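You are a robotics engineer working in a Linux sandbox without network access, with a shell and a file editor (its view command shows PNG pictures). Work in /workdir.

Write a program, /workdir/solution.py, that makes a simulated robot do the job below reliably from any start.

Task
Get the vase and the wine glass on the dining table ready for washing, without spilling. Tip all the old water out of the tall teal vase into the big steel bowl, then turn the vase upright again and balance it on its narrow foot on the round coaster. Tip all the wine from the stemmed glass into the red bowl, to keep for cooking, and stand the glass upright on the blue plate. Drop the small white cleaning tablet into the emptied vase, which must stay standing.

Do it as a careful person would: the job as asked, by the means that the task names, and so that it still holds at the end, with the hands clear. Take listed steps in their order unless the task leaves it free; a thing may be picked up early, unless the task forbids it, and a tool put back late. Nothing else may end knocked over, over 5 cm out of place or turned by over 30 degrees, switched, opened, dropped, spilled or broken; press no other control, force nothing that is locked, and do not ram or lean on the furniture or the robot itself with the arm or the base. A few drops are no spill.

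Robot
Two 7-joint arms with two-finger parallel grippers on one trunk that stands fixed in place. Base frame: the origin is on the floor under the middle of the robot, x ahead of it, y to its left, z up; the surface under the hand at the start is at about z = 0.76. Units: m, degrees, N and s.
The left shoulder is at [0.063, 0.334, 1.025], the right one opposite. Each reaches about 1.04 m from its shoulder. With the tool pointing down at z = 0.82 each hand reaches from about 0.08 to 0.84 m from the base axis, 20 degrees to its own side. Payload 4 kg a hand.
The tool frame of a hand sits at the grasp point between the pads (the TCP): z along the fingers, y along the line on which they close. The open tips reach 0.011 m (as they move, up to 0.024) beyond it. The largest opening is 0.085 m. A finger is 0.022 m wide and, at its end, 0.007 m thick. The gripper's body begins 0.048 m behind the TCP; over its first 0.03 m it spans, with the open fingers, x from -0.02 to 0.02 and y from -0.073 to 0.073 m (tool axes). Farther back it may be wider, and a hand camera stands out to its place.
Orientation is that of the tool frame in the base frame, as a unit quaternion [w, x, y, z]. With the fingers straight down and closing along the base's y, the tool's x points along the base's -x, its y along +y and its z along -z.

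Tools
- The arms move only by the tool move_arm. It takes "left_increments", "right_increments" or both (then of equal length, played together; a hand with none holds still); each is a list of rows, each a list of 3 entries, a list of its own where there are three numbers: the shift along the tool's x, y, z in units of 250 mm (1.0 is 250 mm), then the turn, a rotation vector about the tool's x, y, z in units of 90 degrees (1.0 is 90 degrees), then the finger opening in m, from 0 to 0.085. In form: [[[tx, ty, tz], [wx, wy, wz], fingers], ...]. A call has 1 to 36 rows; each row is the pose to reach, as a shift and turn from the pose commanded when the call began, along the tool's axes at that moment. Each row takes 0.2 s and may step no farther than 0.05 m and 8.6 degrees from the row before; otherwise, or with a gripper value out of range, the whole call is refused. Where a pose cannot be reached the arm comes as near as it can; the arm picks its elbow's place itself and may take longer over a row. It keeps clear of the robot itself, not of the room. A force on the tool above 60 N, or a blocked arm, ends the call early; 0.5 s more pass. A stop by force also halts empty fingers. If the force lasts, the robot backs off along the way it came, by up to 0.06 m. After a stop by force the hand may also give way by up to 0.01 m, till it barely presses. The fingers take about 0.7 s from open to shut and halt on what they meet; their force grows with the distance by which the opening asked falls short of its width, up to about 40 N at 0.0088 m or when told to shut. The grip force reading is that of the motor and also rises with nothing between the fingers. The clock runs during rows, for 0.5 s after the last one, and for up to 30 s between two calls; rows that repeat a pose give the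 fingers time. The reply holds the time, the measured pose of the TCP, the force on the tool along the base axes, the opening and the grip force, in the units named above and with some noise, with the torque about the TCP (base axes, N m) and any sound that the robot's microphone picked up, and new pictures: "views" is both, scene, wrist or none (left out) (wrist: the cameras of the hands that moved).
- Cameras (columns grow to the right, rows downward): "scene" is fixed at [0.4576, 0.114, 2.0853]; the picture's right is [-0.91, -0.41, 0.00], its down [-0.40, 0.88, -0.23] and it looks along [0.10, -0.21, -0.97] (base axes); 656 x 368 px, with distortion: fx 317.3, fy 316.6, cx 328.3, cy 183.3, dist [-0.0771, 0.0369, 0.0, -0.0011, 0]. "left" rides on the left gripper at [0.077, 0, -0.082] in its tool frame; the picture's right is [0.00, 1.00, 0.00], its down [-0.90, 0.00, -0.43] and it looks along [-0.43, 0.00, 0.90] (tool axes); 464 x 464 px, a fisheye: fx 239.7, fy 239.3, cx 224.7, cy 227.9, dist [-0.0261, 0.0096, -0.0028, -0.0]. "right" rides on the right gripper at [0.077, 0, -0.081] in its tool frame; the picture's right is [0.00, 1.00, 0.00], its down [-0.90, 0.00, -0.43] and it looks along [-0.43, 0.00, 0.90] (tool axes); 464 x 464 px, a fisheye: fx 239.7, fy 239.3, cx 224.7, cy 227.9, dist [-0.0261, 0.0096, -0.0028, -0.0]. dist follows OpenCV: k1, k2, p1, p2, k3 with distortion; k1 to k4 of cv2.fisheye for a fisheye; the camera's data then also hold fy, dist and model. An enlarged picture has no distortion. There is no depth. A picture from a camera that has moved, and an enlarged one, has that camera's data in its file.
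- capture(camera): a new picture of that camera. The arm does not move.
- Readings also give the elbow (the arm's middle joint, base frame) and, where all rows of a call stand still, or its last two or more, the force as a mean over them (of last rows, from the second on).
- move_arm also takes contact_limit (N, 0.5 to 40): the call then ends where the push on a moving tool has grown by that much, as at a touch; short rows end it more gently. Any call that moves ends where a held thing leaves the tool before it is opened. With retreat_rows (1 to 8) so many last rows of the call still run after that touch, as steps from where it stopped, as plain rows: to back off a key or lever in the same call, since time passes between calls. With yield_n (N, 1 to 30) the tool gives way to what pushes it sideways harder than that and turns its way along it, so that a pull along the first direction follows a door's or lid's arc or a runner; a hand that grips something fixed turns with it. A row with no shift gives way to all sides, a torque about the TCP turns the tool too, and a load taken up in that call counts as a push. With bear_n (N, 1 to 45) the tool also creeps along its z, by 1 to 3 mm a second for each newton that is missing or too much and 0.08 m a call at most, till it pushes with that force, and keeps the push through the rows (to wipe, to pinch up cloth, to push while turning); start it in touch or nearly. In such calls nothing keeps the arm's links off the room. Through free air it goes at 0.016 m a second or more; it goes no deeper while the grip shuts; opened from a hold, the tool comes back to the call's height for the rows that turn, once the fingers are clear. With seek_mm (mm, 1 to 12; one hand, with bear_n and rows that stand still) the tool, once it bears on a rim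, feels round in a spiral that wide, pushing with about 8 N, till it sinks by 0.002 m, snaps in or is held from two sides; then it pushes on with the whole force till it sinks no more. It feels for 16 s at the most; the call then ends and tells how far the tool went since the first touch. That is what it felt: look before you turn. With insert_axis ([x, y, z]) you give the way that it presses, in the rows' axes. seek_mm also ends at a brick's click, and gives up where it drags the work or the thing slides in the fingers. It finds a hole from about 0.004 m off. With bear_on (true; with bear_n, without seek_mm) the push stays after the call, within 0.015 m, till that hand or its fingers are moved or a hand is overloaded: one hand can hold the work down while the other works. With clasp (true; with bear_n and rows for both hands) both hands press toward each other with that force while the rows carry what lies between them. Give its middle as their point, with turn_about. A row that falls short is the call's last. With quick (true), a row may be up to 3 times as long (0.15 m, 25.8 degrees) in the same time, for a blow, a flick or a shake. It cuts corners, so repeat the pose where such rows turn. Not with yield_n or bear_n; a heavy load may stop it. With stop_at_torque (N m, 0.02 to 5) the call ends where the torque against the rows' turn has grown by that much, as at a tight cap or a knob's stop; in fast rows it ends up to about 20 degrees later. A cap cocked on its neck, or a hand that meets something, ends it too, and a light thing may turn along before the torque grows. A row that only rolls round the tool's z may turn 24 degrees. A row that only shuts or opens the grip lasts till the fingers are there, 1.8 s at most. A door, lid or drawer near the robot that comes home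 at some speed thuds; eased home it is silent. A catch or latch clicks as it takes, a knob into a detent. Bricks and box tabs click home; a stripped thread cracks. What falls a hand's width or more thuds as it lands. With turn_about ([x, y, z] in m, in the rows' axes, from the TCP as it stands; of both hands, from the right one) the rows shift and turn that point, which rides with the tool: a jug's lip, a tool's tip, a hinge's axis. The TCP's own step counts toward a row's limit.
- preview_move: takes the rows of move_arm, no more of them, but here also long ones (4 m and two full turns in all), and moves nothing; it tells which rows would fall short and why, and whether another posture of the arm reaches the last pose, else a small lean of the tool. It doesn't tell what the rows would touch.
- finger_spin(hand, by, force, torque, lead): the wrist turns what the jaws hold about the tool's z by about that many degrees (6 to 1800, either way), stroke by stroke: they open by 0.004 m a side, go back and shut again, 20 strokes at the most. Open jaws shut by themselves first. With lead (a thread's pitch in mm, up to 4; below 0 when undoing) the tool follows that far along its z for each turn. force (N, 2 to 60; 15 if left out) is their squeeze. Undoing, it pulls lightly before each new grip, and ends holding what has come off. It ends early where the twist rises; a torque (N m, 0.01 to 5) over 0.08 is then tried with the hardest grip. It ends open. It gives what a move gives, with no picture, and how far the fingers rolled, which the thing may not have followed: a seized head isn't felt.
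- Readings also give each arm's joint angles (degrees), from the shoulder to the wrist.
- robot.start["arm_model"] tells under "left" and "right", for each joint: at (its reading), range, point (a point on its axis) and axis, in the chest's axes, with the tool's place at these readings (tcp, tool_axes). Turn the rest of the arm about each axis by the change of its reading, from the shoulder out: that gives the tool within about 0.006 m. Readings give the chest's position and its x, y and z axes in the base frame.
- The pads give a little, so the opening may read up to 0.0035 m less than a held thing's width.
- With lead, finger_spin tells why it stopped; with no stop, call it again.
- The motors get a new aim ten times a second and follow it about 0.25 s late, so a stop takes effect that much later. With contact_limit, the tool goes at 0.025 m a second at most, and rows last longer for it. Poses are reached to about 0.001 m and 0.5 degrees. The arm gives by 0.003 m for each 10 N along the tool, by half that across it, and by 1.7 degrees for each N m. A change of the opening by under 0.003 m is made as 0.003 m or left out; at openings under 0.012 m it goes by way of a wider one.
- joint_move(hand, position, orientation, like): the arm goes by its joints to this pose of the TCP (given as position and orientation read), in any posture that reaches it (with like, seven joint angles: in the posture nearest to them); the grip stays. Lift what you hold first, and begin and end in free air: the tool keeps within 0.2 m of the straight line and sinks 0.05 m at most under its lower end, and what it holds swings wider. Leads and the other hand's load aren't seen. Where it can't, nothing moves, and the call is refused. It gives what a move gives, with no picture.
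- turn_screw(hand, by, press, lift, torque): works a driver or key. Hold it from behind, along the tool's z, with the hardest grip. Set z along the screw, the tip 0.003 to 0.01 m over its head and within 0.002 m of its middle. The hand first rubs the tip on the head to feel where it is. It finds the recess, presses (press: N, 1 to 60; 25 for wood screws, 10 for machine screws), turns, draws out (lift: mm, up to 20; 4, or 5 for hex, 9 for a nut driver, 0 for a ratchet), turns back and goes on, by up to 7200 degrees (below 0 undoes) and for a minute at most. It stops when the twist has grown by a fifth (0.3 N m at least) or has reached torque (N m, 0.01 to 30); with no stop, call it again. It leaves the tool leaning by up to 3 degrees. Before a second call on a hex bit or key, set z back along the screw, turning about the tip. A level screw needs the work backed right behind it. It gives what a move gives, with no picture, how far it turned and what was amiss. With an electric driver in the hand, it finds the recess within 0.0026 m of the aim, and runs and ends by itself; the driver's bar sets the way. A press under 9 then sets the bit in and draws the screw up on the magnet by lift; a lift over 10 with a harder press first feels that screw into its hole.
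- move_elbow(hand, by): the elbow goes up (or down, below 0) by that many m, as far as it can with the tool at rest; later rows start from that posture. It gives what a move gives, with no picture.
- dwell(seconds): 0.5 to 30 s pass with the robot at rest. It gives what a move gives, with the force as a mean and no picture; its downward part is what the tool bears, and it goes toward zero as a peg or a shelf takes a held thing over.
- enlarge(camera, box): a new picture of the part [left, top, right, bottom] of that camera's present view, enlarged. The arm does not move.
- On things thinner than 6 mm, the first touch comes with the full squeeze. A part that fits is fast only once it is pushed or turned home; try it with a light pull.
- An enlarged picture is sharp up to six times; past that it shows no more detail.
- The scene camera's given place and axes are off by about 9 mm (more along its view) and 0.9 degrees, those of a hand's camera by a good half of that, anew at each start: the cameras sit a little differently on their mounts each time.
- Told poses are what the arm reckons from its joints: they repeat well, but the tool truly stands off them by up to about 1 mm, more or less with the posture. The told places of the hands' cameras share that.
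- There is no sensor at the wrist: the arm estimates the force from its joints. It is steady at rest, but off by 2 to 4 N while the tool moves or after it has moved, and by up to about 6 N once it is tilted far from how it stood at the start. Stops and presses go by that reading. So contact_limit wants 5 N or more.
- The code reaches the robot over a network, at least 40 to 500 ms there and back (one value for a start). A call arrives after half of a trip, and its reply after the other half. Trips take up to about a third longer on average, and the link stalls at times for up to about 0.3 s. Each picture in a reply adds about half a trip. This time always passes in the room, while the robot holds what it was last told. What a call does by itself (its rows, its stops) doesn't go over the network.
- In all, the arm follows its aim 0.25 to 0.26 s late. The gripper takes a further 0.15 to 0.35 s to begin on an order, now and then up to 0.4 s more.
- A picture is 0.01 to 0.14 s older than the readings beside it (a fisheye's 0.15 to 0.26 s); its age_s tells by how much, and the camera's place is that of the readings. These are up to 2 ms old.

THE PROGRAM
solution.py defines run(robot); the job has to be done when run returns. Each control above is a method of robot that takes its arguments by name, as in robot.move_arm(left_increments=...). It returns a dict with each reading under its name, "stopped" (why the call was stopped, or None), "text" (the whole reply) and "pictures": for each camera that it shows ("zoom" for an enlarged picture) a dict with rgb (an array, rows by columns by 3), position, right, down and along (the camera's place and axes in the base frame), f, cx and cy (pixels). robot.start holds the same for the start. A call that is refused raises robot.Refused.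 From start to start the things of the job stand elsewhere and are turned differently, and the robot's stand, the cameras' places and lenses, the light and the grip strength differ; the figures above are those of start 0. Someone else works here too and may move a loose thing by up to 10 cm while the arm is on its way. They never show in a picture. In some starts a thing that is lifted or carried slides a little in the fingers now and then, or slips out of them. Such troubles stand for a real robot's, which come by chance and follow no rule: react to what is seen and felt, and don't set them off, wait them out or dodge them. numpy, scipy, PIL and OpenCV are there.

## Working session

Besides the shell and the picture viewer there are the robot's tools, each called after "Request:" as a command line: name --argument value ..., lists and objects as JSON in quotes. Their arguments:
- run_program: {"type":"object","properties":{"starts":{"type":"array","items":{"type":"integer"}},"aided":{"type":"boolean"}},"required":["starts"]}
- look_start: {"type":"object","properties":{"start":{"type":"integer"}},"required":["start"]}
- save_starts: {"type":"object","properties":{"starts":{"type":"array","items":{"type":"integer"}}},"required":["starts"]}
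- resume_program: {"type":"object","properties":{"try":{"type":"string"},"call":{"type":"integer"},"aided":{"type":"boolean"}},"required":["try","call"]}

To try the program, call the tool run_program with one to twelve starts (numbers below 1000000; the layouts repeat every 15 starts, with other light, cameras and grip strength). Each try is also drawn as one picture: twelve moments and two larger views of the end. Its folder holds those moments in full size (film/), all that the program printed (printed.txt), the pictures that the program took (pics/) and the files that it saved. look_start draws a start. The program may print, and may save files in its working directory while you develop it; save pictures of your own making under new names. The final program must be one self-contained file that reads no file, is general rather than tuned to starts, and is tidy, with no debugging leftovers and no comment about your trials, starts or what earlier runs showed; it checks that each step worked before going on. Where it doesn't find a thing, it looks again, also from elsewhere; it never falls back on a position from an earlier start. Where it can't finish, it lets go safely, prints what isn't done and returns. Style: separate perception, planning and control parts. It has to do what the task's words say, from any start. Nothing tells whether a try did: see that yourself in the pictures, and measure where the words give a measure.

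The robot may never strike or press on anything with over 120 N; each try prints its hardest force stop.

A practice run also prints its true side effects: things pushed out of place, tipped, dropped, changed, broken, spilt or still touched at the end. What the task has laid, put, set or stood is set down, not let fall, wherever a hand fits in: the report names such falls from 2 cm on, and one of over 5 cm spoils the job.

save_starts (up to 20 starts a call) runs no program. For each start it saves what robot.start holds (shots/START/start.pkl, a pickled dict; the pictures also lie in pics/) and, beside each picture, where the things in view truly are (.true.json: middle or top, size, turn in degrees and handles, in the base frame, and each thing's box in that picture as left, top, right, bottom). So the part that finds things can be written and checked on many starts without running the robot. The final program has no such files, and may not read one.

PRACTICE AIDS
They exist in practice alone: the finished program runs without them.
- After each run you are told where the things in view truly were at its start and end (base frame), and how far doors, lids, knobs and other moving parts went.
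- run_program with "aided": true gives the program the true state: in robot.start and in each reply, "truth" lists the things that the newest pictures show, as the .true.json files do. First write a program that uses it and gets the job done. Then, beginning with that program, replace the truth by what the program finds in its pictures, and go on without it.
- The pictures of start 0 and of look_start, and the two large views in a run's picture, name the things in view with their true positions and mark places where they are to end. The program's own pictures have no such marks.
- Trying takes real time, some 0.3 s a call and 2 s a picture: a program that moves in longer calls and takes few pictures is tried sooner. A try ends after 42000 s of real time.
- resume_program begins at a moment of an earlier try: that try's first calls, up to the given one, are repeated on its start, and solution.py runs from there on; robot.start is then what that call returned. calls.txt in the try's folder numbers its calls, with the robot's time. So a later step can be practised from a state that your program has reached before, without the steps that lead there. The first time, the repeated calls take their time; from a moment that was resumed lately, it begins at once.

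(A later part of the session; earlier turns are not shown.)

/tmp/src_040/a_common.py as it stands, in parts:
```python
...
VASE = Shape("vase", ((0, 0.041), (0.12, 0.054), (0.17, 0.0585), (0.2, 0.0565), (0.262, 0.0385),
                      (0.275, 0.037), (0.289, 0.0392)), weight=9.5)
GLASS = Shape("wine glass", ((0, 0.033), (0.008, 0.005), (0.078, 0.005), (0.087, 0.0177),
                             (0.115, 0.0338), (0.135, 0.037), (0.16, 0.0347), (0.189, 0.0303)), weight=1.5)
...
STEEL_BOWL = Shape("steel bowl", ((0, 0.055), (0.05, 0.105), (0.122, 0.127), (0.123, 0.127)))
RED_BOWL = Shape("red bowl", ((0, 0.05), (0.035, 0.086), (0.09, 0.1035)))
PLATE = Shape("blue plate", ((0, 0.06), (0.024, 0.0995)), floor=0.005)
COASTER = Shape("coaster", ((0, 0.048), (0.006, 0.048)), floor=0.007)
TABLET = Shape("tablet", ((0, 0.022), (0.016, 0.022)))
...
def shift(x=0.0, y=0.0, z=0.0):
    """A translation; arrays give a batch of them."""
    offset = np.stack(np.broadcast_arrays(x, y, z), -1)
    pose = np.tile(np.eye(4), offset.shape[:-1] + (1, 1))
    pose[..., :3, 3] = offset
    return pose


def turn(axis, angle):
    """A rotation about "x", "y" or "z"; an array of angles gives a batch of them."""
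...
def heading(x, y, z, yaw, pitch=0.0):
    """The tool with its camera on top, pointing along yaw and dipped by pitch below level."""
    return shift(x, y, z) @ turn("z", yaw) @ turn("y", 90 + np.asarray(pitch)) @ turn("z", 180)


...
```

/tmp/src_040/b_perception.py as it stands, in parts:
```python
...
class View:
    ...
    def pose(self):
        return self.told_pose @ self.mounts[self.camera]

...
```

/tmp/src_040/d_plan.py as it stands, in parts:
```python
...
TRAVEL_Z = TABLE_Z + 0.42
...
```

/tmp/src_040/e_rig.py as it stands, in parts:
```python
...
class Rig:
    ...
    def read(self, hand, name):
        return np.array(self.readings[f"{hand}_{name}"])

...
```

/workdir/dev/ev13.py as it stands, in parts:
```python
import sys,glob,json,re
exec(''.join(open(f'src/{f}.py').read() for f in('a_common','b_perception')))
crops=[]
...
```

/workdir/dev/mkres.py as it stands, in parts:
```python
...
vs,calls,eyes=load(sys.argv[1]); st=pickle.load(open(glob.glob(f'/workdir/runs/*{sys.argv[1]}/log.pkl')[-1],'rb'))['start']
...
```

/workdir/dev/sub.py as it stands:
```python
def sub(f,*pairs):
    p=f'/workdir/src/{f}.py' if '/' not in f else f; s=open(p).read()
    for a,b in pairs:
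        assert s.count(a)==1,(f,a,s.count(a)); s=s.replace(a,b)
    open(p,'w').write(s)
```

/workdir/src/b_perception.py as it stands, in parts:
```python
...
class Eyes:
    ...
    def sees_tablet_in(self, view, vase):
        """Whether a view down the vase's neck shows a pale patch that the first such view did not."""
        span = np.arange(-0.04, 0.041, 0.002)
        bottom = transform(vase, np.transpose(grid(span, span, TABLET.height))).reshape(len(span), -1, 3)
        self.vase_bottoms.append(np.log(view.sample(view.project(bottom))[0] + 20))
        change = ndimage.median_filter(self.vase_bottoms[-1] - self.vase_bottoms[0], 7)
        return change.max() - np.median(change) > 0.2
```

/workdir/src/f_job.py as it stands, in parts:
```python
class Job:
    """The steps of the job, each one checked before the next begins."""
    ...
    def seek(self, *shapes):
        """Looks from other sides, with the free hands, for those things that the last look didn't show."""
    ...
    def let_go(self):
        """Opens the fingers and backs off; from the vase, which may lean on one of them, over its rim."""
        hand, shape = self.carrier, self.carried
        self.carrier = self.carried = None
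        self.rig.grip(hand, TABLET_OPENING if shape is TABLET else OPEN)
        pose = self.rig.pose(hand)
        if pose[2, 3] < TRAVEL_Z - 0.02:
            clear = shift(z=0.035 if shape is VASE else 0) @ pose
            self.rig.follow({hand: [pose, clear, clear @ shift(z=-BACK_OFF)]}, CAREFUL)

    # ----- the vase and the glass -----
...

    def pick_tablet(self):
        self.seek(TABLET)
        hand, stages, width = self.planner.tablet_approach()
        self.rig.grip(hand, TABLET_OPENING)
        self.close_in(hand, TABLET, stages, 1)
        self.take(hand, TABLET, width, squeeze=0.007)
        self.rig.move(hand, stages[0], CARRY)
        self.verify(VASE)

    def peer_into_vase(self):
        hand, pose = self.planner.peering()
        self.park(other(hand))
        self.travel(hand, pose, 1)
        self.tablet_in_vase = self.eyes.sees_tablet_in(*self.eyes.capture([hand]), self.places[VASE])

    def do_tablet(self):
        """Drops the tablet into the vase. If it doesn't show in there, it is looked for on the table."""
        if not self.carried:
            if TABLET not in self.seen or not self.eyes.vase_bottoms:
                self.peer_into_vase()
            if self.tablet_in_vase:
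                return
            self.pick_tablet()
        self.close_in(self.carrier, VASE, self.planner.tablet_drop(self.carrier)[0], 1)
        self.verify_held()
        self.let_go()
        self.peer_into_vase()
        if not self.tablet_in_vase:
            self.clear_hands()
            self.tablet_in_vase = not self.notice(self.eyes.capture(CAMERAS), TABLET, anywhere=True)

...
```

```bash
cd /workdir && cat > /tmp/ed.py <<'EOF'
exec(open('dev/sub.py').read())
sub('f_job',
('''        pose = self.rig.pose(hand)
        if pose[2, 3] < TRAVEL_Z - 0.02:
            clear = shift''', '''        pose = self.rig.pose(hand)
        if shape is TABLET:
            self.places[TABLET] = shift(*(pose - self.taken_at)[:2, 3]) @ self.places[TABLET]
        if pose[2, 3] < TRAVEL_Z - 0.02:
            clear = shift'''),
('''    def pick_tablet(self):
        self.seek(TABLET)
        hand''', '''    def pick_tablet(self):
        hand'''),
('''    def do_tablet(self):
        """Drops the tablet into the vase. If it doesn't show in there, it is looked for on the table."""
        if not self.carried:
            if TABLET not in self.seen or not self.eyes.vase_bottoms:
                self.peer_into_vase()
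            if self.tablet_in_vase:
''', '''    def seek_tablet(self):
        """Looks for the tablet on the table, and then in the vase, into which it may have slipped."""
        try:
            self.seek(TABLET)
        except Missing:
            self.peer_into_vase()
            if not self.tablet_in_vase:
                raise

    def do_tablet(self):
        """Drops the tablet into the vase. If it doesn't show in there, it is looked for on the table."""
        if not self.eyes.vase_bottoms:
            self.peer_into_vase()
        if not self.carried:
            self.seek_tablet()
            if self.tablet_in_vase:
'''))
sub('b_perception', ('np.median(change) > 0.2', 'np.median(change) > 0.35'))
EOF
python3 /tmp/ed.py; tail -40 runs/040_start112/calls.txt | cut -c1-170; cat dev/ev13.py; cat dev/log.py dev/notruth.py dev/build.sh
```

```text
236 456.1 s joint_move
237 456.2 s capture
238 456.4 s capture
239 456.6 s capture
240 460.1 s move_arm
241 460.2 s capture
242 460.4 s capture
243 460.6 s capture
244 464.1 s move_arm
245 464.2 s capture
246 464.4 s capture
247 464.6 s capture
248 467.2 s move_arm
249 467.3 s capture
250 467.6 s capture
251 467.8 s capture
252 469.6 s move_arm
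253 471.9 s move_arm
254 473.8 s move_arm
255 475.7 s move_arm
256 475.8 s capture
257 476.0 s capture
258 476.2 s capture
259 479.6 s move_arm
260 481.8 s joint_move
261 483.4 s dwell
262 485.3 s move_arm
263 489.7 s joint_move
264 491.4 s move_arm
265 491.5 s capture
266 491.7 s capture
267 491.9 s capture
268 498.8 s joint_move
269 500.5 s move_arm
270 500.6 s capture
271 502.3 s move_arm
272 508.8 s joint_move
273 508.9 s capture
274 509.1 s capture
275 509.3 s capture
import sys,glob,json,re
exec(''.join(open(f'src/{f}.py').read() for f in('a_common','b_perception')))
crops=[]
for r in sorted(glob.glob('runs/033_*')+glob.glob('runs/040_*')):
    fs=sorted(glob.glob(f'{r}/pics/*.png')); cams=[f.split('_')[-1][:-4] for f in fs]; i=0; got=[]
    while i<len(fs):
        if cams[i:i+3]==['left','right','scene']: i+=3; continue
        if i>20 and cams[i]!='scene':
            j=json.load(open(fs[i][:-4]+'.json'))
            if 1.19<j['position'][2]<1.25 and j['along'][2]<-.85:
                j['rgb']=cv2.imread(fs[i])[...,::-1]; j.setdefault('f',j.get('fx')); v=View(cams[i],j,{cams[i]:np.eye(4)})
                u,w=v.project(np.array([[*j['position'][:2],.78]])); u,w=int(u[0]),int(w[0])
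                c=cv2.resize(np.pad(j['rgb'],((70,70),(70,70),(0,0)))[w:w+140,u:u+140,::-1],(210,210)); got.append(c)
        i+=1
    if got:
        cv2.putText(got[0],r[-3:],(3,16),0,.6,(0,0,255),2); crops+= [got[0],got[-1]]
crops+=[0*crops[0]]*(-len(crops)%8)
cv2.imwrite('/tmp/pe2.png',np.vstack([np.hstack(crops[i:i+8]) for i in range(0,len(crops),8)]))


# ---- development only: logging, and the truth in place of perception when USE_TRUTH ----
import pickle, traceback
NAMES={'tall vase':VASE,'steel mixing bowl':STEEL_BOWL,'coaster':COASTER,'wine glass':GLASS,'popcorn bowl':RED_BOWL,'waffle plate':PLATE,'dishwasher tablet':TABLET}
LOG={'views':[],'calls':[]}
def run(robot):
    np.set_printoptions(precision=3,suppress=True,linewidth=200)
    state={'truth':{},'job':None}; trace=open('trace.txt','w')
    def say(*a): print(*a,file=trace); trace.flush()
    def absorb(reply):
        for t in reply.get('truth') or []:
            if t['name'] in NAMES:
                sh=NAMES[t['name']]; old=state['truth'].get(sh.name); state['truth'][sh.name]=t; j=state['job']
                held=j and (j.carried is sh or (sh is TABLET and j.emptied=={VASE,GLASS}))
                if old and not held and np.linalg.norm(np.subtract(old['centre'],t['centre']))>.006:
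                    m=f"TRUTH MOVED {sh.name} {old['centre']} -> {t['centre']} tilt {t['tilt']} at {j.rig.readings['time']}"; print(m); say(m)
    views_of=Eyes.views_of
    def logged_views(self,reply):
        absorb(reply); vs=views_of(self,reply); j=state['job']; r=j.rig.readings if j else robot.start
        if not hasattr(self,'lenses'): return vs
        for v in vs:
            v.index=len(LOG['views']); LOG['views'].append(dict(camera=v.camera,picture=v.picture,truth=dict(state['truth']),readings={k:x for k,x in r.items() if k not in('pictures','text','truth')}))
        return vs
    Eyes.views_of=logged_views
    real={n:getattr(Eyes,n,None) for n in ('find','measure_slide','sees_tablet_in','calibrate')}
    def true_pose(shape):
        t=state['truth'].get(shape.name)
        return t and shift(*t['centre'][:2],t['foot_top_z'][0])@turn('z',t['yaw'] if shape is TABLET else 0)
    def find(self,shape,views,places,*a,**k):
        tp=true_pose(shape); before={s.name:p for s,p in places.items()}
        r=tp if USE_TRUTH else real['find'](self,shape,views,places,*a,**k)
        LOG['calls'].append(('find',shape.name,[v.index for v in views],before,r))
        say('   find',shape.name,[v.index for v in views],None if r is None else r[:3,3],'' if r is None or tp is None else f'err {((r-tp)[:3,3]*1000).round(1)}')
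        return r
    def measure_slide(self,view,gripped):
        r=real['measure_slide'](view,gripped); t=state['truth'].get('vase')
        LOG['calls'].append(('slide','vase',[view.index],gripped,r))
        say('   slide',view.index,round(r,3),'' if not t else f"true {.145-(np.linalg.inv(gripped)@[*t['centre'],1])[2]:.3f}")
        return r
    def sees_tablet_in(self,view,vase):
        r=real['sees_tablet_in'](self,view,vase); first=state.setdefault('first',view.index)
        if first!=view.index:
            LOG['calls'].append(('land','vase',[first,view.index],vase,r)); c=ndimage.median_filter(self.vase_bottoms[-1]-self.vase_bottoms[0],7); print('tablet seen to land',r,round(float(c.max()-np.median(c)),2))
        return r
    def calibrate(self,views):
        LOG['calls'].append(('calibrate',None,[v.index for v in views],None,None))
        if not USE_TRUTH: real['calibrate'](self,views); say('mounts',self.mounts)
    Eyes.find,Eyes.measure_slide,Eyes.sees_tablet_in,Eyes.calibrate=find,measure_slide,sees_tablet_in,calibrate
    call=Rig.call
    def logged_call(self,name,**k):
        try: call(self,name,**k)
        except Failed as e: say('  !!',name,e); raise
        finally:
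            absorb(self.readings); j=state['job']
            where='>'.join(f.name for f in traceback.extract_stack() if f.name in vars(Job) and f.name not in('run','attempt'))
            hs=[h for h in HANDS if k.get('hand')==h or h+'_increments' in k]
            m=f"{self.readings['time']:.1f} {where} {name} "+' '.join(f"{h} {self.pose(h)[:3,3]} J{self.joints(h).round().astype(int)} op {self.read(h,'opening')} {self.read(h,'grasp_force')} F{self.read(h,'force')}" for h in hs)
            if j.carried:
                T=self.pose(j.carrier); t=state['truth'].get(j.carried.name); m+=f' load {self.load():.2f} twist {self.twist(j.carrier):.2f}'
                if t: m+=f" | tilt {t['tilt']} in hand {np.round(T[:3,:3].T@(t['centre']-T[:3,3])*1000)}"
            say(m)
    Rig.call=logged_call
    try:
        state['job']=job=Job(robot); job.run()
    finally:
        LOG['start']={k:v for k,v in robot.start.items() if k!='pictures'}
        for v in LOG['views']:
            v['picture']=dict(v['picture']); v['picture']['rgb']=cv2.imencode('.png',np.asarray(v['picture']['rgb'],np.uint8))[1]
        pickle.dump(LOG,open('log.pkl','wb'))
USE_TRUTH=False
#!/bin/bash
# usage: dev/build.sh [job file]   (default: the real job)
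cd /workdir
P=src/b_perception.py; [ -f $P ] || P=
cat src/a_common.py $P src/c_kin.py src/d_plan.py src/e_rig.py ${@:-src/f_job.py} > solution.py
```

```bash
cd /workdir && cat dev/mk.sh && timeout 500 dev/mk.sh 0 6 2>&1 | tail -20; dev/build.sh src/f_job.py dev/log.py dev/notruth.py; python3 -c "import ast;ast.parse(open('solution.py').read())"
```

```text
#!/bin/bash
export OMP_NUM_THREADS=1 OPENBLAS_NUM_THREADS=1; cd /workdir; m=$(( ($1+$2)/2 ))
(python3 dev/mock.py $1 $m $3 > /tmp/a.txt 2>&1 & python3 dev/mock.py $m $2 $3 > /tmp/b.txt 2>&1; wait); cat /tmp/a.txt /tmp/b.txt | grep -v 'job is done' | sed "s/'tablet off 0.00.'//" | cut -c1-${W:-420}
0 t 391 calls 104 pics 107 cpu 12 vase tilt 120 h 0.11/0.09/0.08 off 0.052 wine tilt 125 h 0.11/0.09/0.07 off 0.021 {} []
1 t 359 calls 99 pics 107 cpu 11 vase tilt 120 h 0.10/0.09/0.08 off 0.052 wine tilt 125 h 0.11/0.09/0.07 off 0.021 {} []
2 t 386 calls 103 pics 107 cpu 12 vase tilt 120 h 0.10/0.09/0.08 off 0.053 wine tilt 125 h 0.11/0.09/0.07 off 0.021 {} []
3 t 363 calls 100 pics 107 cpu 12 vase tilt 120 h 0.10/0.09/0.08 off 0.052 wine tilt 125 h 0.11/0.09/0.07 off 0.021 {} []
4 t 389 calls 103 pics 107 cpu 12 vase tilt 120 h 0.10/0.09/0.08 off 0.052 wine tilt 125 h 0.11/0.09/0.07 off 0.021 {} []
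5 t 377 calls 102 pics 107 cpu 11 vase tilt 120 h 0.10/0.09/0.08 off 0.073 wine tilt 125 h 0.11/0.09/0.07 off 0.021 {} []
```

Request:
run_program --starts '[112]' --aided true

```text
start 112: the program ran to its end; ended at 433 s after 258 calls; force stops 0; side effects: none; picture: runs/041_start112/film.png
truly, at the start (base frame, m): tall vase middle [0.497, 0.257, 0.905], turned 140.0 degrees; steel mixing bowl middle [0.742, -0.134, 0.822], turned -87.0 degrees; coaster middle [0.409, -0.091, 0.763], turned -107.0 degrees; wine glass middle [0.466, -0.219, 0.855], turned -151.0 degrees; popcorn bowl middle [0.762, -0.451, 0.806], turned -92.0 degrees; waffle plate middle [0.442, -0.421, 0.773], turned -103.0 degrees; dishwasher tablet middle [0.645, 0.185, 0.768], turned 160.0 degrees
truly, at the end (base frame, m): tall vase middle [0.41, -0.095, 0.912], turned -143.0 degrees; steel mixing bowl middle [0.742, -0.134, 0.822], turned -87.0 degrees; coaster middle [0.409, -0.09, 0.763], turned -107.0 degrees; wine glass middle [0.44, -0.417, 0.86], turned -166.0 degrees; popcorn bowl middle [0.762, -0.451, 0.806], turned -92.0 degrees; waffle plate middle [0.442, -0.421, 0.773], turned -103.0 degrees; dishwasher tablet middle [0.413, -0.095, 0.783], turned 174.0 degrees
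A step did not work: the tablet has been moved
A step did not work: stopped in row 6 (left hand): the held thing left the tool; the commanded pose is now the measured one
tablet seen to land True 0.87
The job is done.
```

```bash
cd /workdir && grep -n -i "tablet" runs/041_start112/trace.txt | tail -50 | cut -c1-230
```

```text
261:296.9 do_tablet>pick_tablet>close_in>travel joint_move left [0.699 0.447 1.51 ] J[-26   9   1  67 109 -39 -88] op 0.0603 0.1 F[ 0.2  1.3 -0.2]
262:300.3 do_tablet>pick_tablet>close_in>travel joint_move left [0.821 0.568 1.502] J[-12  26   2  53  72  10 -56] op 0.0603 0.0 F[2.4 1.5 1. ]
263:306.2 do_tablet>pick_tablet>close_in>travel joint_move left [0.615 0.193 1.172] J[ 13  40  -2  26   1 111   7] op 0.0603 0.2 F[ 1.8  1.3 -0.4]
269:   find tablet [85, 86, 87] [0.643 0.187 0.76 ] err [-2.   1.7  0. ]
270:310.3 do_tablet>pick_tablet>close_in>travel>reach move_arm left [0.644 0.187 0.866] J[13 48  0 66  0 66  7] op 0.0603 0.1 F[ 0.6 -0.2  1.1]
276:   find tablet [88, 89, 90] [0.644 0.185 0.76 ] err [-1.3  0.4  0. ]
277:314.3 do_tablet>pick_tablet>close_in move_arm left [0.644 0.185 0.816] J[14 52  0 68  0 60  5] op 0.0603 0.1 F[ 1.5 -0.3 -0.1]
283:   find tablet [91, 92, 93] [0.599 0.15  0.76 ] err [-0.7 -0.6  0. ]
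284:318.2 do_tablet>pick_tablet>close_in move_arm left [0.644 0.187 0.866] J[13 48  0 66  0 66  7] op 0.0603 0.0 F[-0.2 -0.1 -2.7]
290:   find tablet [94, 95, 96] [0.599 0.15  0.76 ] err [-0.7 -0.6  0. ]
292:320.6 do_tablet>pick_tablet move_arm left [0.644 0.187 0.866] J[13 48  0 66  0 66  7] op 0.0603 0.1 F[-0.1 -0.1 -2.8]
293:323.7 do_tablet>pick_tablet>close_in>travel>reach move_arm left [0.613 0.191 1.173] J[ 14  40   0  25   0 112   7] op 0.0603 0.1 F[ 1.  -0.1 -1.4]
294:325.0 do_tablet>pick_tablet>close_in>travel joint_move left [0.598 0.149 1.185] J[ 19  39   0  24   0 112  -3] op 0.0603 0.0 F[ 1.8  1.7 -1. ]
300:   find tablet [97, 98, 99] [0.599 0.15  0.76 ] err [-0.7 -0.6  0. ]
301:329.3 do_tablet>pick_tablet>close_in>travel>reach move_arm left [0.6   0.149 0.865] J[18 44 -1 75  0 61 -3] op 0.0603 0.1 F[0.2 0.2 0.6]
307:   find tablet [100, 101, 102] [0.599 0.15  0.76 ] err [-0.7 -0.6  0. ]
308:333.3 do_tablet>pick_tablet>close_in move_arm left [0.599 0.15  0.816] J[18 48  0 77  1 55 -3] op 0.0603 0.1 F[0.5 0.  0.4]
314:   find tablet [103, 104, 105] [0.599 0.15  0.76 ] err [-0.7 -0.6  0. ]
315:336.5 do_tablet>pick_tablet>close_in move_arm left [0.599 0.15  0.787] J[18 50  0 79  0 51 -3] op 0.0603 0.2 F[ 0.9  0.2 -0.2]
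321:   find tablet [106, 107, 108] [0.599 0.15  0.76 ] err [-0.7 -0.6  0. ]
322:338.9 do_tablet>pick_tablet>close_in move_arm left [0.6   0.151 0.786] J[18 50 -1 78  0 51 -3] op 0.0603 0.1 F[ 0.9  0.1 -0.6]
323:341.5 do_tablet>pick_tablet>take move_arm left [0.6   0.151 0.786] J[18 50 -1 78  0 51 -3] op 0.0252 21.7 F[ 1.   0.3 -0.4] load 2.50 twist -0.09 | tilt 0 in hand [ 0. -1. 18.]
324:343.4 do_tablet>pick_tablet>take move_arm left [0.6   0.15  0.806] J[18 49 -1 78  0 54 -3] op 0.0252 22.3 F[ 0.7 -0.6 -2.3] load 4.50 twist 0.11 | tilt 0 in hand [ 1. -1. 18.]
326:345.1 do_tablet>pick_tablet move_arm left [0.598 0.151 0.864] J[18 44 -1 75  0 61 -3] op 0.0179 0.1 F[ 2.   0.7 -2.7] load 4.80 twist -0.02 | tilt 0 in hand [ 2. -1. 96.]
338:   find tablet [109, 110, 111] [0.598 0.151 0.76 ] err [-2.8 -0.4  0. ]
340:363.2 do_tablet>pick_tablet move_arm left [0.42 0.41 1.29] J[-38  -7   2  80 -34  89  60] op 0.0603 0.0 F[ 1.6 -0.2 -0.4]
341:367.3 do_tablet>pick_tablet>close_in>travel joint_move left [0.599 0.149 1.183] J[ 19  38   2  26  -2 112  -2] op 0.0603 0.1 F[ 1.   0.8 -0.1]
347:   find tablet [112, 113, 114] [0.598 0.151 0.76 ] err [-2.8 -0.4  0. ]
348:371.5 do_tablet>pick_tablet>close_in>travel>reach move_arm left [0.597 0.15  0.866] J[18 44 -1 75  0 61 -4] op 0.0603 0.1 F[1.5 0.2 0.7]
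354:   find tablet [115, 116, 117] [0.598 0.151 0.76 ] err [-2.8 -0.4  0. ]
355:375.6 do_tablet>pick_tablet>close_in move_arm left [0.598 0.151 0.816] J[18 48 -1 78  1 55 -3] op 0.0603 0.0 F[ 1.7 -0.5  1.4]
361:   find tablet [118, 119, 120] [0.598 0.151 0.76 ] err [-2.8 -0.4  0. ]
362:378.8 do_tablet>pick_tablet>close_in move_arm left [0.598 0.151 0.786] J[18 50 -1 79  1 51 -3] op 0.0603 0.0 F[0.4 0.2 0.8]
368:   find tablet [121, 122, 123] [0.6  0.15 0.76] err [-1.2 -0.6  0. ]
369:381.2 do_tablet>pick_tablet>close_in move_arm left [0.6   0.151 0.786] J[18 51 -1 78  1 51 -3] op 0.0603 0.1 F[ 0.3  0.7 -0.8]
370:383.6 do_tablet>pick_tablet>take move_arm left [0.6   0.151 0.786] J[18 51 -1 78  1 51 -3] op 0.0252 21.3 F[ 0.4  0.6 -0.6] load 3.60 twist 0.11 | tilt 0 in hand [ 1. -1. 18.]
371:385.4 do_tablet>pick_tablet>take move_arm left [0.6   0.15  0.807] J[18 49 -1 78  1 54 -3] op 0.0252 21.6 F[ 0.5  0.7 -2.3] load 5.30 twist 0.08 | tilt 0 in hand [ 0. -1. 18.]
372:387.2 do_tablet>pick_tablet move_arm left [0.598 0.15  0.866] J[18 44 -1 75  1 61 -4] op 0.0252 21.3 F[ 0.7  0.8 -2.5] load 5.50 twist -0.00 | tilt 0 in hand [ 1. -1. 18.]
378:391.6 do_tablet>close_in>travel>reach move_arm left [0.599 0.149 1.183] J[ 18  39   0  25   0 112  -3] op 0.0252 21.8 F[ 1.  -0.7 -1.8] load 4.20 twist -0.01 | tilt 4 in hand [ 1. -1. 18.]
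379:394.3 do_tablet>close_in>travel joint_move left [ 0.405 -0.093  1.18 ] J[ 56  25   0  52  10  91 -40] op 0.0252 21.9 F[ 0.9  0.9 -1. ] load 3.50 twist 0.18 | tilt 15 in hand [ 1. -0. 18.]
380:395.7 do_tablet>close_in>travel>reach move_arm left [ 0.405 -0.092  1.149] J[ 56  24  -1  59  10  85 -41] op 0.0252 21.5 F[ 0.3 -0.9  0.4] load 2.20 twist 0.10 | tilt 15 in hand [ 2. -0. 18.]
386:398.9 do_tablet>close_in move_arm left [ 0.405 -0.092  1.118] J[ 55  24  -1  65  10  80 -42] op 0.0252 21.3 F[1.2 1.4 1.2] load 1.50 twist 0.07 | tilt 15 in hand [ 1. -1. 18.]
392:402.1 do_tablet>close_in move_arm left [ 0.404 -0.093  1.088] J[ 56  24  -1  70  11  75 -44] op 0.0252 21.5 F[0.9 1.4 0.7] load 2.00 twist 0.17 | tilt 15 in hand [ 1. -0. 18.]
393:404.0 do_tablet>let_go move_arm left [ 0.405 -0.093  1.088] J[ 56  24  -1  70  11  75 -44] op 0.0601 0.1 F[0.8 1.3 0.9]
394:407.0 do_tablet>let_go move_arm left [ 0.388 -0.089  1.151] J[ 57  22  -1  62  11  86 -43] op 0.0601 0.1 F[ 0.3 -0.1 -3. ]
395:408.4 do_tablet>peer_into_vase>park>travel>reach move_arm left [ 0.388 -0.088  1.179] J[ 57  23  -1  55  11  91 -42] op 0.0601 0.1 F[ 0.5  1.  -1.4]
396:414.5 do_tablet>peer_into_vase>park>travel joint_move left [0.42  0.409 1.29 ] J[-36  -8   4  80 -33  89  60] op 0.0601 0.1 F[ 0.4 -0.7  0.3]
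397:416.3 do_tablet>peer_into_vase>park move_arm left [0.42 0.41 1.29] J[-36  -7   4  80 -33  89  60] op 0.0853 0.1 F[ 0.5 -1.4  0.9]
398:422.8 do_tablet>peer_into_vase>travel joint_move right [ 0.333 -0.095  1.18 ] J[ 37   7  -4  75   0  98 -41] op 0.0848 0.0 F[ 0.4 -0.5 -0.6]
399:424.4 do_tablet>peer_into_vase>travel>reach move_arm right [ 0.333 -0.094  1.124] J[ 37   6  -4  85   0  88 -42] op 0.0848 0.1 F[-1.   0.4  0.3]
```

```bash
cd /workdir && cat dev/mkres.py; cat dev/e10.py | head -40; sed -n 255,270p runs/040_start112/calls.txt
```

```text
"""python3 dev/mkres.py run > /tmp/res.py : constants that let a Job be rebuilt in a resumed try"""
exec(open('/workdir/dev/load.py').read())
vs,calls,eyes=load(sys.argv[1]); st=pickle.load(open(glob.glob(f'/workdir/runs/*{sys.argv[1]}/log.pkl')[-1],'rb'))['start']
print('START=',repr({k:st[k] for k in('arm_model','chest position','chest axes')}))
print('MOUNTS=',{k:v.tolist() for k,v in eyes.mounts.items()}); print('LENSES=',{k:v.tolist() for k,v in eyes.lenses.items()})
print('''
def resumed(self,robot,init=Job.__init__):
    robot.start.update(START); robot.start.setdefault('pictures',{}); init(self,robot)
    self.eyes.mounts.update({k:np.array(v) for k,v in MOUNTS.items()}); self.eyes.lenses={k:np.array(v) for k,v in LENSES.items()}
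Job.__init__=resumed
''')

USE_TRUTH=True
from dataclasses import replace
def experiment(self):
    self.look(); self.emptied.add(VASE); chore=replace(WINE,grip_height=H,grip_width=W,pitches=(PITCH,))
    self.look=lambda:None; self.seen=set(THINGS); take=self.take
    self.take=lambda h,s,w,squeeze:take(h,s,w,SQ)
    self.do_chore(chore)
Job.run=experiment
255 475.7 s move_arm
256 475.8 s capture
257 476.0 s capture
258 476.2 s capture
259 479.6 s move_arm
260 481.8 s joint_move
261 483.4 s dwell
262 485.3 s move_arm
263 489.7 s joint_move
264 491.4 s move_arm
265 491.5 s capture
266 491.7 s capture
267 491.9 s capture
268 498.8 s joint_move
269 500.5 s move_arm
270 500.6 s capture
```

```bash
cd /workdir && python3 dev/mkres.py 041_start112 > dev/res112.py && cat > /tmp/p.py <<'EOF'
_run=Job.run
def experiment(self):
    P=lambda x,y,z=.76:shift(x,y,z)
    self.places.update({STEEL_BOWL:P(.742,-.134),RED_BOWL:P(.762,-.451),PLATE:P(.442,-.421),COASTER:P(.409,-.091),VASE:P(.41,-.093,.767),GLASS:P(.44,-.418,.765),TABLET:P(.645,.185)@turn('z',160)})
    self.emptied.update({VASE,GLASS}); self.eyes.vase_bottoms.append(np.zeros((41,41)))
    self.carrier,self.carried,self.taken_at='left',TABLET,heading(.645,.185,.786,-20,90); self.rig.fingers['left']=.019
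    print('hand',self.rig.pose('left')[:3,3])
    _run(self)
Job.run=experiment
EOF
dev/build.sh src/f_job.py dev/log.py dev/notruth.py dev/res112.py /tmp/p.py
```

```text
(no output)
```

Request:
resume_program --try "040_start112" --call 260 --aided true

```text
start 112: the program ran to its end; ended at 561 s after 55 calls; force stops 0; side effects: none; picture: runs/042_start112/film.png
truly, at the start (base frame, m): tall vase middle [0.497, 0.257, 0.905], turned 140.0 degrees; steel mixing bowl middle [0.742, -0.134, 0.822], turned -87.0 degrees; coaster middle [0.409, -0.091, 0.763], turned -107.0 degrees; wine glass middle [0.466, -0.219, 0.855], turned -151.0 degrees; popcorn bowl middle [0.762, -0.451, 0.806], turned -92.0 degrees; waffle plate middle [0.442, -0.421, 0.773], turned -103.0 degrees; dishwasher tablet middle [0.645, 0.185, 0.768], turned 160.0 degrees
truly, at the end (base frame, m): tall vase middle [0.407, -0.093, 0.912], turned -141.0 degrees; steel mixing bowl middle [0.742, -0.134, 0.822], turned -87.0 degrees; coaster middle [0.409, -0.091, 0.763], turned -107.0 degrees; wine glass middle [0.44, -0.417, 0.86], turned -166.0 degrees; popcorn bowl middle [0.762, -0.451, 0.806], turned -92.0 degrees; waffle plate middle [0.442, -0.421, 0.773], turned -103.0 degrees; dishwasher tablet middle [0.409, -0.092, 0.783], turned 171.0 degrees
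hand [0.543 0.045 1.179]
The job is done.
```

```bash
cd /workdir && grep -v "find \(steel\|red\|blue\|coaster\|vase\|wine\)" runs/042_start112/trace.txt | cut -c1-170 | head -30
```

```text
480.4 take_stock>clear_hands dwell  load 3.30 twist -0.04 | tilt 0 in hand [-52.   0. 406.]
482.2 take_stock>clear_hands>let_go move_arm left [0.546 0.05  1.178] J[ 31  31  -1  40   2 100 -11] op 0.0601 0.1 F[ 0.5 -0.5 -0.3]
486.8 take_stock>clear_hands>park>travel joint_move left [0.42  0.41  1.289] J[-39  -7   1  81 -34  89  61] op 0.0601 0.1 F[0.8 0.4 0. ]
488.4 take_stock>clear_hands>park move_arm left [0.42 0.41 1.29] J[-39  -7   2  81 -34  89  61] op 0.0848 0.1 F[0.8 0.5 0. ]
   find tablet [0, 1, 2] [0.557 0.049 0.76 ] err [ 1.  -0.4  0. ]
491.1 do_tablet>pick_tablet move_arm left [0.42 0.41 1.29] J[-39  -7   2  81 -34  89  61] op 0.0601 0.2 F[0.8 0.5 0. ]
495.8 do_tablet>pick_tablet>close_in>travel joint_move left [0.54  0.053 1.18 ] J[ 31  28   0  45   3  97 -15] op 0.0601 0.1 F[1.4 2.4 0.3]
   find tablet [3, 4, 5] [0.555 0.051 0.76 ] err [-0.6  2.1  0. ]
499.9 do_tablet>pick_tablet>close_in>travel>reach move_arm left [0.54  0.055 0.866] J[ 31  37  -1  91   4  43 -19] op 0.0601 0.1 F[ 1.3 -0.1  0.7]
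   find tablet [6, 7, 8] [0.554 0.049 0.76 ] err [-1.7  0.4  0. ]
503.9 do_tablet>pick_tablet>close_in move_arm left [0.546 0.053 0.817] J[ 28  42  -3  92   6  36 -12] op 0.0601 0.1 F[ 0.  -0.9  0.3]
   find tablet [9, 10, 11] [0.554 0.049 0.76 ] err [-1.7  0.4  0. ]
507.2 do_tablet>pick_tablet>close_in move_arm left [0.551 0.051 0.787] J[ 28  45  -3  92   6  33 -12] op 0.0601 0.2 F[ 0.4 -0.9  1.5]
   find tablet [12, 13, 14] [0.554 0.049 0.76 ] err [-1.7  0.4  0. ]
509.7 do_tablet>pick_tablet>close_in move_arm left [0.551 0.051 0.788] J[ 29  45  -3  92   6  33 -12] op 0.0601 0.0 F[ 0.6  0.8 -0.1]
511.5 do_tablet>pick_tablet>take move_arm left [0.551 0.051 0.788] J[ 29  45  -3  92   6  33 -12] op 0.0252 23.7 F[0.5 0.9 0. ] load 2.50 twist 0.09 | tilt 0 in hand [ 2.
513.4 do_tablet>pick_tablet>take move_arm left [0.55  0.051 0.809] J[ 28  43  -3  92   6  36 -12] op 0.0252 24.6 F[ 0.3  0.8 -2.2] load 4.70 twist 0.05 | tilt 0 in hand [
515.3 do_tablet>pick_tablet move_arm left [0.54  0.052 0.866] J[ 31  37  -1  90   4  43 -19] op 0.0252 24.5 F[ 0.4 -0.1 -2. ] load 4.50 twist 0.21 | tilt 0 in hand [ 2. -
519.3 do_tablet>close_in>travel>reach move_arm left [0.54  0.052 1.18 ] J[ 31  29  -1  45   3  97 -16] op 0.0252 24.4 F[ 0.2  0.7 -2.1] load 4.60 twist 0.10 | tilt 0 in h
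521.5 do_tablet>close_in>travel joint_move left [ 0.403 -0.091  1.18 ] J[ 55  25  -2  52  11  92 -40] op 0.0252 24.2 F[ 2.   1.4 -1.4] load 3.50 twist 0.09 | tilt 5 in ha
522.9 do_tablet>close_in>travel>reach move_arm left [ 0.402 -0.091  1.148] J[ 55  24  -2  60  11  85 -42] op 0.0252 24.5 F[ 1.1 -0.6  1. ] load 1.10 twist -0.03 | tilt 5 
526.0 do_tablet>close_in move_arm left [ 0.403 -0.091  1.118] J[ 56  23   0  66  10  79 -42] op 0.0252 24.4 F[ 0.  -0.7  0.7] load 1.40 twist -0.00 | tilt 5 in hand [ 2. 
529.4 do_tablet>close_in move_arm left [ 0.402 -0.091  1.088] J[ 56  24   0  70  10  75 -43] op 0.0252 24.4 F[1.2 0.5 1. ] load 1.00 twist 0.02 | tilt 5 in hand [ 2. -1. 
531.2 do_tablet>let_go move_arm left [ 0.402 -0.091  1.088] J[ 56  24   0  70  10  75 -43] op 0.0601 0.0 F[1.2 0.5 1.3]
534.2 do_tablet>let_go move_arm left [ 0.386 -0.087  1.151] J[ 57  22  -1  62  10  86 -43] op 0.0601 0.1 F[ 1.6  0.5 -1.6]
535.7 do_tablet>peer_into_vase>park>travel>reach move_arm left [ 0.386 -0.086  1.18 ] J[ 57  23  -1  55  10  92 -42] op 0.0601 0.0 F[-0.4  0.6 -1.9]
541.9 do_tablet>peer_into_vase>park>travel joint_move left [0.42 0.41 1.29] J[-38  -7   3  80 -34  90  60] op 0.0601 0.0 F[ 1.9  0.  -0.1]
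543.5 do_tablet>peer_into_vase>park move_arm left [0.42 0.41 1.29] J[-37  -7   3  80 -33  89  60] op 0.0853 0.0 F[ 1.7  0.5 -0.5]
550.0 do_tablet>peer_into_vase>travel joint_move right [ 0.33  -0.092  1.18 ] J[ 36   7  -6  75   1  98 -42] op 0.0853 0.0 F[ 0.9 -0.5  0.7]
551.6 do_tablet>peer_into_vase>travel>reach move_arm right [ 0.33  -0.092  1.124] J[ 36   7  -6  85   1  88 -42] op 0.0853 0.1 F[-0.8  0.5 -0.4]
```

```bash
cd /workdir && cat src/c_kin.py; sed -n 1,60p dev/mock.py
```

```text
# ======================================================================================
# Planning
# ======================================================================================

# Spheres (x, y, z, radius) in the tool frame that cover the wrist, the gripper and its camera.
HAND_SPHERES = np.array([
    (0, 0, -0.31, 0.052), (0, 0, -0.26, 0.045), (0, 0, -0.21, 0.043), (0, 0, -0.16, 0.043),
    (0, 0, -0.115, 0.043), (-0.035, 0, -0.098, 0.027), (0.08, 0, -0.095, 0.022),
    (0.06, 0.028, -0.148, 0.028), (0.06, -0.028, -0.148, 0.028), (0, 0, -0.072, 0.027),
    (0, 0.048, -0.068, 0.027), (0, -0.048, -0.068, 0.027)])
NO_FINGERS = np.zeros((0, 4))
SHUT_FINGERS = np.array([(0, 0, 0.01, 0.016), (0, 0, -0.025, 0.027)])
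OPEN_FINGERS = np.array([(0, side * y, z, radius) for side in (1, -1)
                         for y, z, radius in ((0.048, -0.002, 0.016), (0.056, -0.035, 0.021))])
# Those of an arm's spheres that cover the upper arm and the forearm.
LINKS = slice(9)
# Degrees that the last joint gains at its limit because the elbow then swings along.
ELBOW_RELIEF = np.array([0, 0, 0, 0, 0, 0, 7])
# An arm's own weight, shared out to its elbow, its wrist and its tool.
ARM_WEIGHTS = (19.4, 19.1, 10.2)
# The torque up to which a shoulder can still raise its arm.
SHOULDER_TORQUE = 35.2


class Kinematics:
    """One arm, whose joints turn about z, y, z, y, z, y, z when it stands straight up."""

    def __init__(self, start, hand):
        model = start["arm_model"][hand]
        frame = shift(*start["chest position"])
        frame[:3, :3] = np.transpose(start["chest axes"])
        points, self.signs = [], []
        for reading, point, axis in zip(model["at"], model["point"], model["axis"]):
            points.append(transform(frame, [point])[0])
            self.signs.append(np.sign(sum(frame[:3, :3] @ axis)))
            undo = np.eye(4)
            undo[:3, :3] = Rotation.from_rotvec(-reading * np.array(axis), degrees=True).as_matrix()
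            frame = frame @ shift(*point) @ undo @ shift(*-np.array(point))
        tool = shift(*model["tcp"])
        tool[:3, :3] = Rotation.from_matrix(np.transpose(model["tool_axes"])).as_matrix()
        self.tool = shift(*-points[-1]) @ frame @ tool
        self.links = np.diff(points, axis=0, prepend=np.zeros((1, 3)))
        self.shoulder = np.append(points[0][:2], points[1][2])
        self.upper_arm, self.forearm = points[3][2] - points[1][2], points[5][2] - points[3][2]
        self.low, self.high = np.transpose(model["range"])

    def forward(self, joints):
        """The tool's pose, and each joint's place and axis, for joint angles (..., 7)."""
        frame, points, axes = np.eye(4), [], []
        for i, name in enumerate("zyzyzyz"):
            frame = frame @ shift(*self.links[i]) @ turn(name, self.signs[i] * joints[..., i])
            points.append(frame[..., :3, 3])
            axes.append(self.signs[i] * frame[..., :3, "xyz".index(name)])
        return frame @ self.tool, np.stack(points, -2), np.stack(axes, -2)

    def posture(self, poses, bend):
        """Rough joint angles with the elbow on top and the wrist bent up (-1) or down (1)."""
        wrist = poses[..., :3, 3] - WRIST_BACK * poses[..., :3, 2] - self.shoulder
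        a, b, span = self.upper_arm, self.forearm, np.linalg.norm(wrist, axis=-1)
        elbow = np.arccos(np.clip((span ** 2 - a * a - b * b) / (2 * a * b), -1, 1))
        lean = np.arccos(wrist[..., 2] / span) - np.arctan2(b * np.sin(elbow), a + b * np.cos(elbow))
        swing = np.arctan2(wrist[..., 1], wrist[..., 0])
        forearm = turn("y", -np.degrees(lean + elbow)) @ turn("z", -np.degrees(swing))
        rest = (forearm @ poses)[..., :3, :3] @ self.tool[:3, :3].T
        angles = (swing, lean, np.zeros_like(lean), elbow,
                  np.arctan2(bend * rest[..., 1, 2], bend * rest[..., 0, 2]),
                  bend * np.arccos(np.clip(rest[..., 2, 2], -1, 1)),
                  np.arctan2(bend * rest[..., 2, 1], -bend * rest[..., 2, 0]))
        return np.degrees(np.stack(angles, -1)) * self.signs

    def follow(self, joints, paths, rounds=4):
        """The joint angles along paths (n, steps, 4, 4), each joint moving as little as it can."""
        joints = np.broadcast_to(joints, (len(paths), 7))
        track = []
        for goal in np.swapaxes(paths, 0, 1):
            for _ in range(rounds):
                pose, points, axes = self.forward(joints)
                twist = np.cross(pose[:, :3, :3], goal[:, :3, :3], axis=1).sum(-1) / 2
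                error = np.hstack([goal[:, :3, 3] - pose[:, :3, 3], twist])[..., None]
                effect = np.concatenate([np.cross(axes, pose[:, None, :3, 3] - points), axes], -1)
                normal = np.swapaxes(effect, 1, 2) @ effect + 1e-4 * np.eye(6)
                step = np.degrees(effect @ np.linalg.solve(normal, error))[..., 0]
                joints = joints + step / np.maximum(1, abs(step).max(1, keepdims=True) / 15)
            track.append(joints)
        return np.stack(track, 1)

    def margin(self, joints):
        """Degrees to the nearest joint limit, to a stretched elbow or to a straight wrist."""
        to_limit = (np.minimum(joints - self.low, self.high - joints) + ELBOW_RELIEF).min(-1)
        return np.minimum(to_limit, np.minimum(joints[..., 3] - 20, abs(joints[..., 5]) - 5))

    def spare_torque(self, joints, load):
        """What the shoulder has left while the hand bears a load."""
        pose, points, axes = self.forward(joints)
        outwards, tcp = np.cross(axes[..., 1, :], (0, 0, 1)), pose[..., :3, 3]
        weights = zip((*ARM_WEIGHTS, load), (points[..., 3, :], points[..., 5, :], tcp, tcp))
        return SHOULDER_TORQUE - abs(sum(weight * ((point - self.shoulder) * outwards).sum(-1)
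                                         for weight, point in weights))

    def spheres(self, joints, fingers):
        """Spheres that cover the arm from the middle of the upper arm to the fingertips."""
        pose, points, _ = self.forward(joints)
        shoulder, elbow, wrist = (points[..., i, None, :] for i in (1, 3, 5))
        centres = np.concatenate([
            shoulder + (elbow - shoulder) * np.linspace(0.4, 1, 5)[:, None],
            elbow + (wrist - elbow) * np.linspace(0.2, 0.8, 4)[:, None]], -2)
        links = np.concatenate([centres, np.full(centres.shape[:-1] + (1,), 0.055)], -1)
        return np.concatenate([links, hand_spheres(pose, fingers)], -2)


def place_spheres(poses, spheres):
    centres = transform(poses, spheres[:, :3])
    return np.concatenate([centres, np.broadcast_to(spheres[:, 3:], centres.shape[:-1] + (1,))], -1)


def hand_spheres(poses, fingers):
    return place_spheres(poses, np.vstack([HAND_SPHERES, fingers]))
"""Kinematic mock: python3 dev/mock.py first last [mode]; mode 0 = real layouts, 1 = things jittered, 2 = + moved on the way"""
exec(open('/workdir/dev/load.py').read())
exec(compile(open('/workdir/src/f_job.py').read(),'/workdir/src/f_job.py','exec'))
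import traceback
def free(P,sh,xy,gap=.02):
    if not(.35<xy[0]<.92 and -.62<xy[1]<.42): return False
    return all(np.linalg.norm(P[o][:2,3]-xy)>o.widest+sh.widest+gap for o in P if o is not sh)
class Mock:
    class Refused(Exception): pass
    def __init__(s,seed,mode):
        th,st=layout(seed%20,globals()); s.rng=np.random.default_rng(seed)
        s.P={k:shift(*v,TABLE_Z) for k,v in th.items()}; s.P[TABLET]=s.P[TABLET]@turn('z',s.rng.uniform(0,180))
        if mode:
            for sh in s.P: s.jitter(sh,.05)
        s.move_at=s.rng.uniform(10,200,3) if mode>1 else []
        s.arms={h:Kinematics(st,h) for h in HANDS}; s.q={h:np.array(st[h+'_joint angles'],float) for h in HANDS}
        s.op={h:OPEN for h in HANDS}; s.held={}; s.t=0; s.worst={}; s.notes=[]; s.pics=0; s.calls=0; s.twist=0; s.falls={}
        s.start=dict(st); s.start.update(s.reply()); s.start['pictures']={}
    def jitter(s,sh,r):
        for _ in range(50):
            a=s.rng.uniform(0,7); d=s.rng.uniform(r/2,r)*np.array([np.cos(a),np.sin(a)])
            if free(s.P,sh,s.P[sh][:2,3]+d): s.P[sh]=shift(*d)@s.P[sh]; return True
    def reply(s):
        r={'stopped':None,'time':s.t}; s.calls+=1
        for h in HANDS:
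            T=s.arms[h].forward(s.q[h])[0]
            r.update({h+'_position':T[:3,3],h+'_orientation':np.roll(Rotation.from_matrix(T[:3,:3]).as_quat(),1),h+'_joint angles':s.q[h],h+'_opening':s.op[h],h+'_grasp_force':20. if h in s.held else 0,h+'_force':np.array([0,0,-9. if h in s.held and s.held[h][0] is VASE else 0]),h+'_wrist_torque':np.zeros(3)})
            if h in s.held and s.held[h][0] is VASE:
                l=np.linalg.inv(s.P[VASE])@s.arms[other(h)].forward(s.q[other(h)])[0]
                r[h+'_wrist_torque']=T[:3,2]*max(0,VASE.radius(l[2,3])+.011-np.hypot(*l[:2,3]))*70
        return r
    def where(s): return '>'.join(f.name for f in traceback.extract_stack() if f.name in vars(Job) and f.name not in('run','attempt','do_chore'))
    def note(s,key,v,w):
        if v<s.worst.get(key,(9,))[0]: s.worst[key]=(round(float(v),3),w,round(s.t))
    def step(s,w):
        sp={}
        for h in HANDS:
            T=s.arms[h].forward(s.q[h])[0]; o=s.op[h]/2
            tip=.011+.013*(1-(s.op[h]/OPEN)**2)
            fing=np.array([(x,sg*(o+y),z,r) for sg in(1,-1) for x in(-.007,.007) for y,z,r in((.004,tip-.004,.004),(.005,tip-.02,.005),(.012,tip-.045,.01))])
            sp[h]=s.arms[h].spheres(s.q[h],fing)
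            if h in s.held: s.P[s.held[h][0]]=T@s.held[h][1]
            s.note('ceil',CEILING_Z+.04-(sp[h][:,2]+sp[h][:,3]).max(),w)
            s.note('room',clearance(sp[h][:-12],np.array(SURROUNDINGS[:2]+[(1.08,0,.11,1.04)]+SURROUNDINGS[3:])),w)
        s.note('arms',separation(sp['left'],sp['right']),w)
        held={v[0]:h for h,v in s.held.items()}
        if VASE in held:
            W=9.5 if 'vase' in s.falls and max(s.falls['vase'])[0]>100 else 11.5; sh_=.65*(1-s.P[VASE][2,2]**2)
            for h in HANDS: s.note('torque',(s.arms[h].spare_torque(s.q[h],W*(1-sh_ if h==held[VASE] else sh_))+.7)/100,w+' '+h)
        def dist(sh,pts):
            l=transform(np.linalg.inv(s.P[sh]),pts[:,:3]); hh=np.linspace(0,sh.height,30); r=np.hypot(l[:,0],l[:,1])
            d=np.hypot(np.maximum(r[:,None]-sh.radius(hh),0),l[:,2:3]-hh).min(1); return (d-pts[:,3]).min()
        for sh in s.P:
            for h in HANDS:
                if held.get(sh)==h: continue
                target=('close_in' in w or 'let_go' in w or 'empty' in w or 'pick' in w or w=='take' or 'tablet' in w) and sh in(VASE,GLASS,TABLET)
                if not ((sh is VASE and ('lay_fingers' in w or 'tip_out' in w or w.endswith('empty'))and sh in held) or (sh in(VASE,GLASS) and ('let_go' in w or 'take' in w or 'close_in' in w) and np.linalg.norm(s.arms[h].forward(s.q[h])[0][:2,3]-s.P[sh][:2,3])<.03)): s.note('thing',dist(sh,sp[h][:-12] if target else sp[h]),w+' '+h+' '+sh.name)
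            for v in held:
                if v is not sh and v is not TABLET and not(('set_down' in w or 'lower' in w) and sh in(COASTER,PLATE)):
                    s.note('load',dist(sh,place_spheres(s.P[v]@heading(0,0,0,0),vessel_spheres(v))),w+' '+v.name+' '+sh.name)
```

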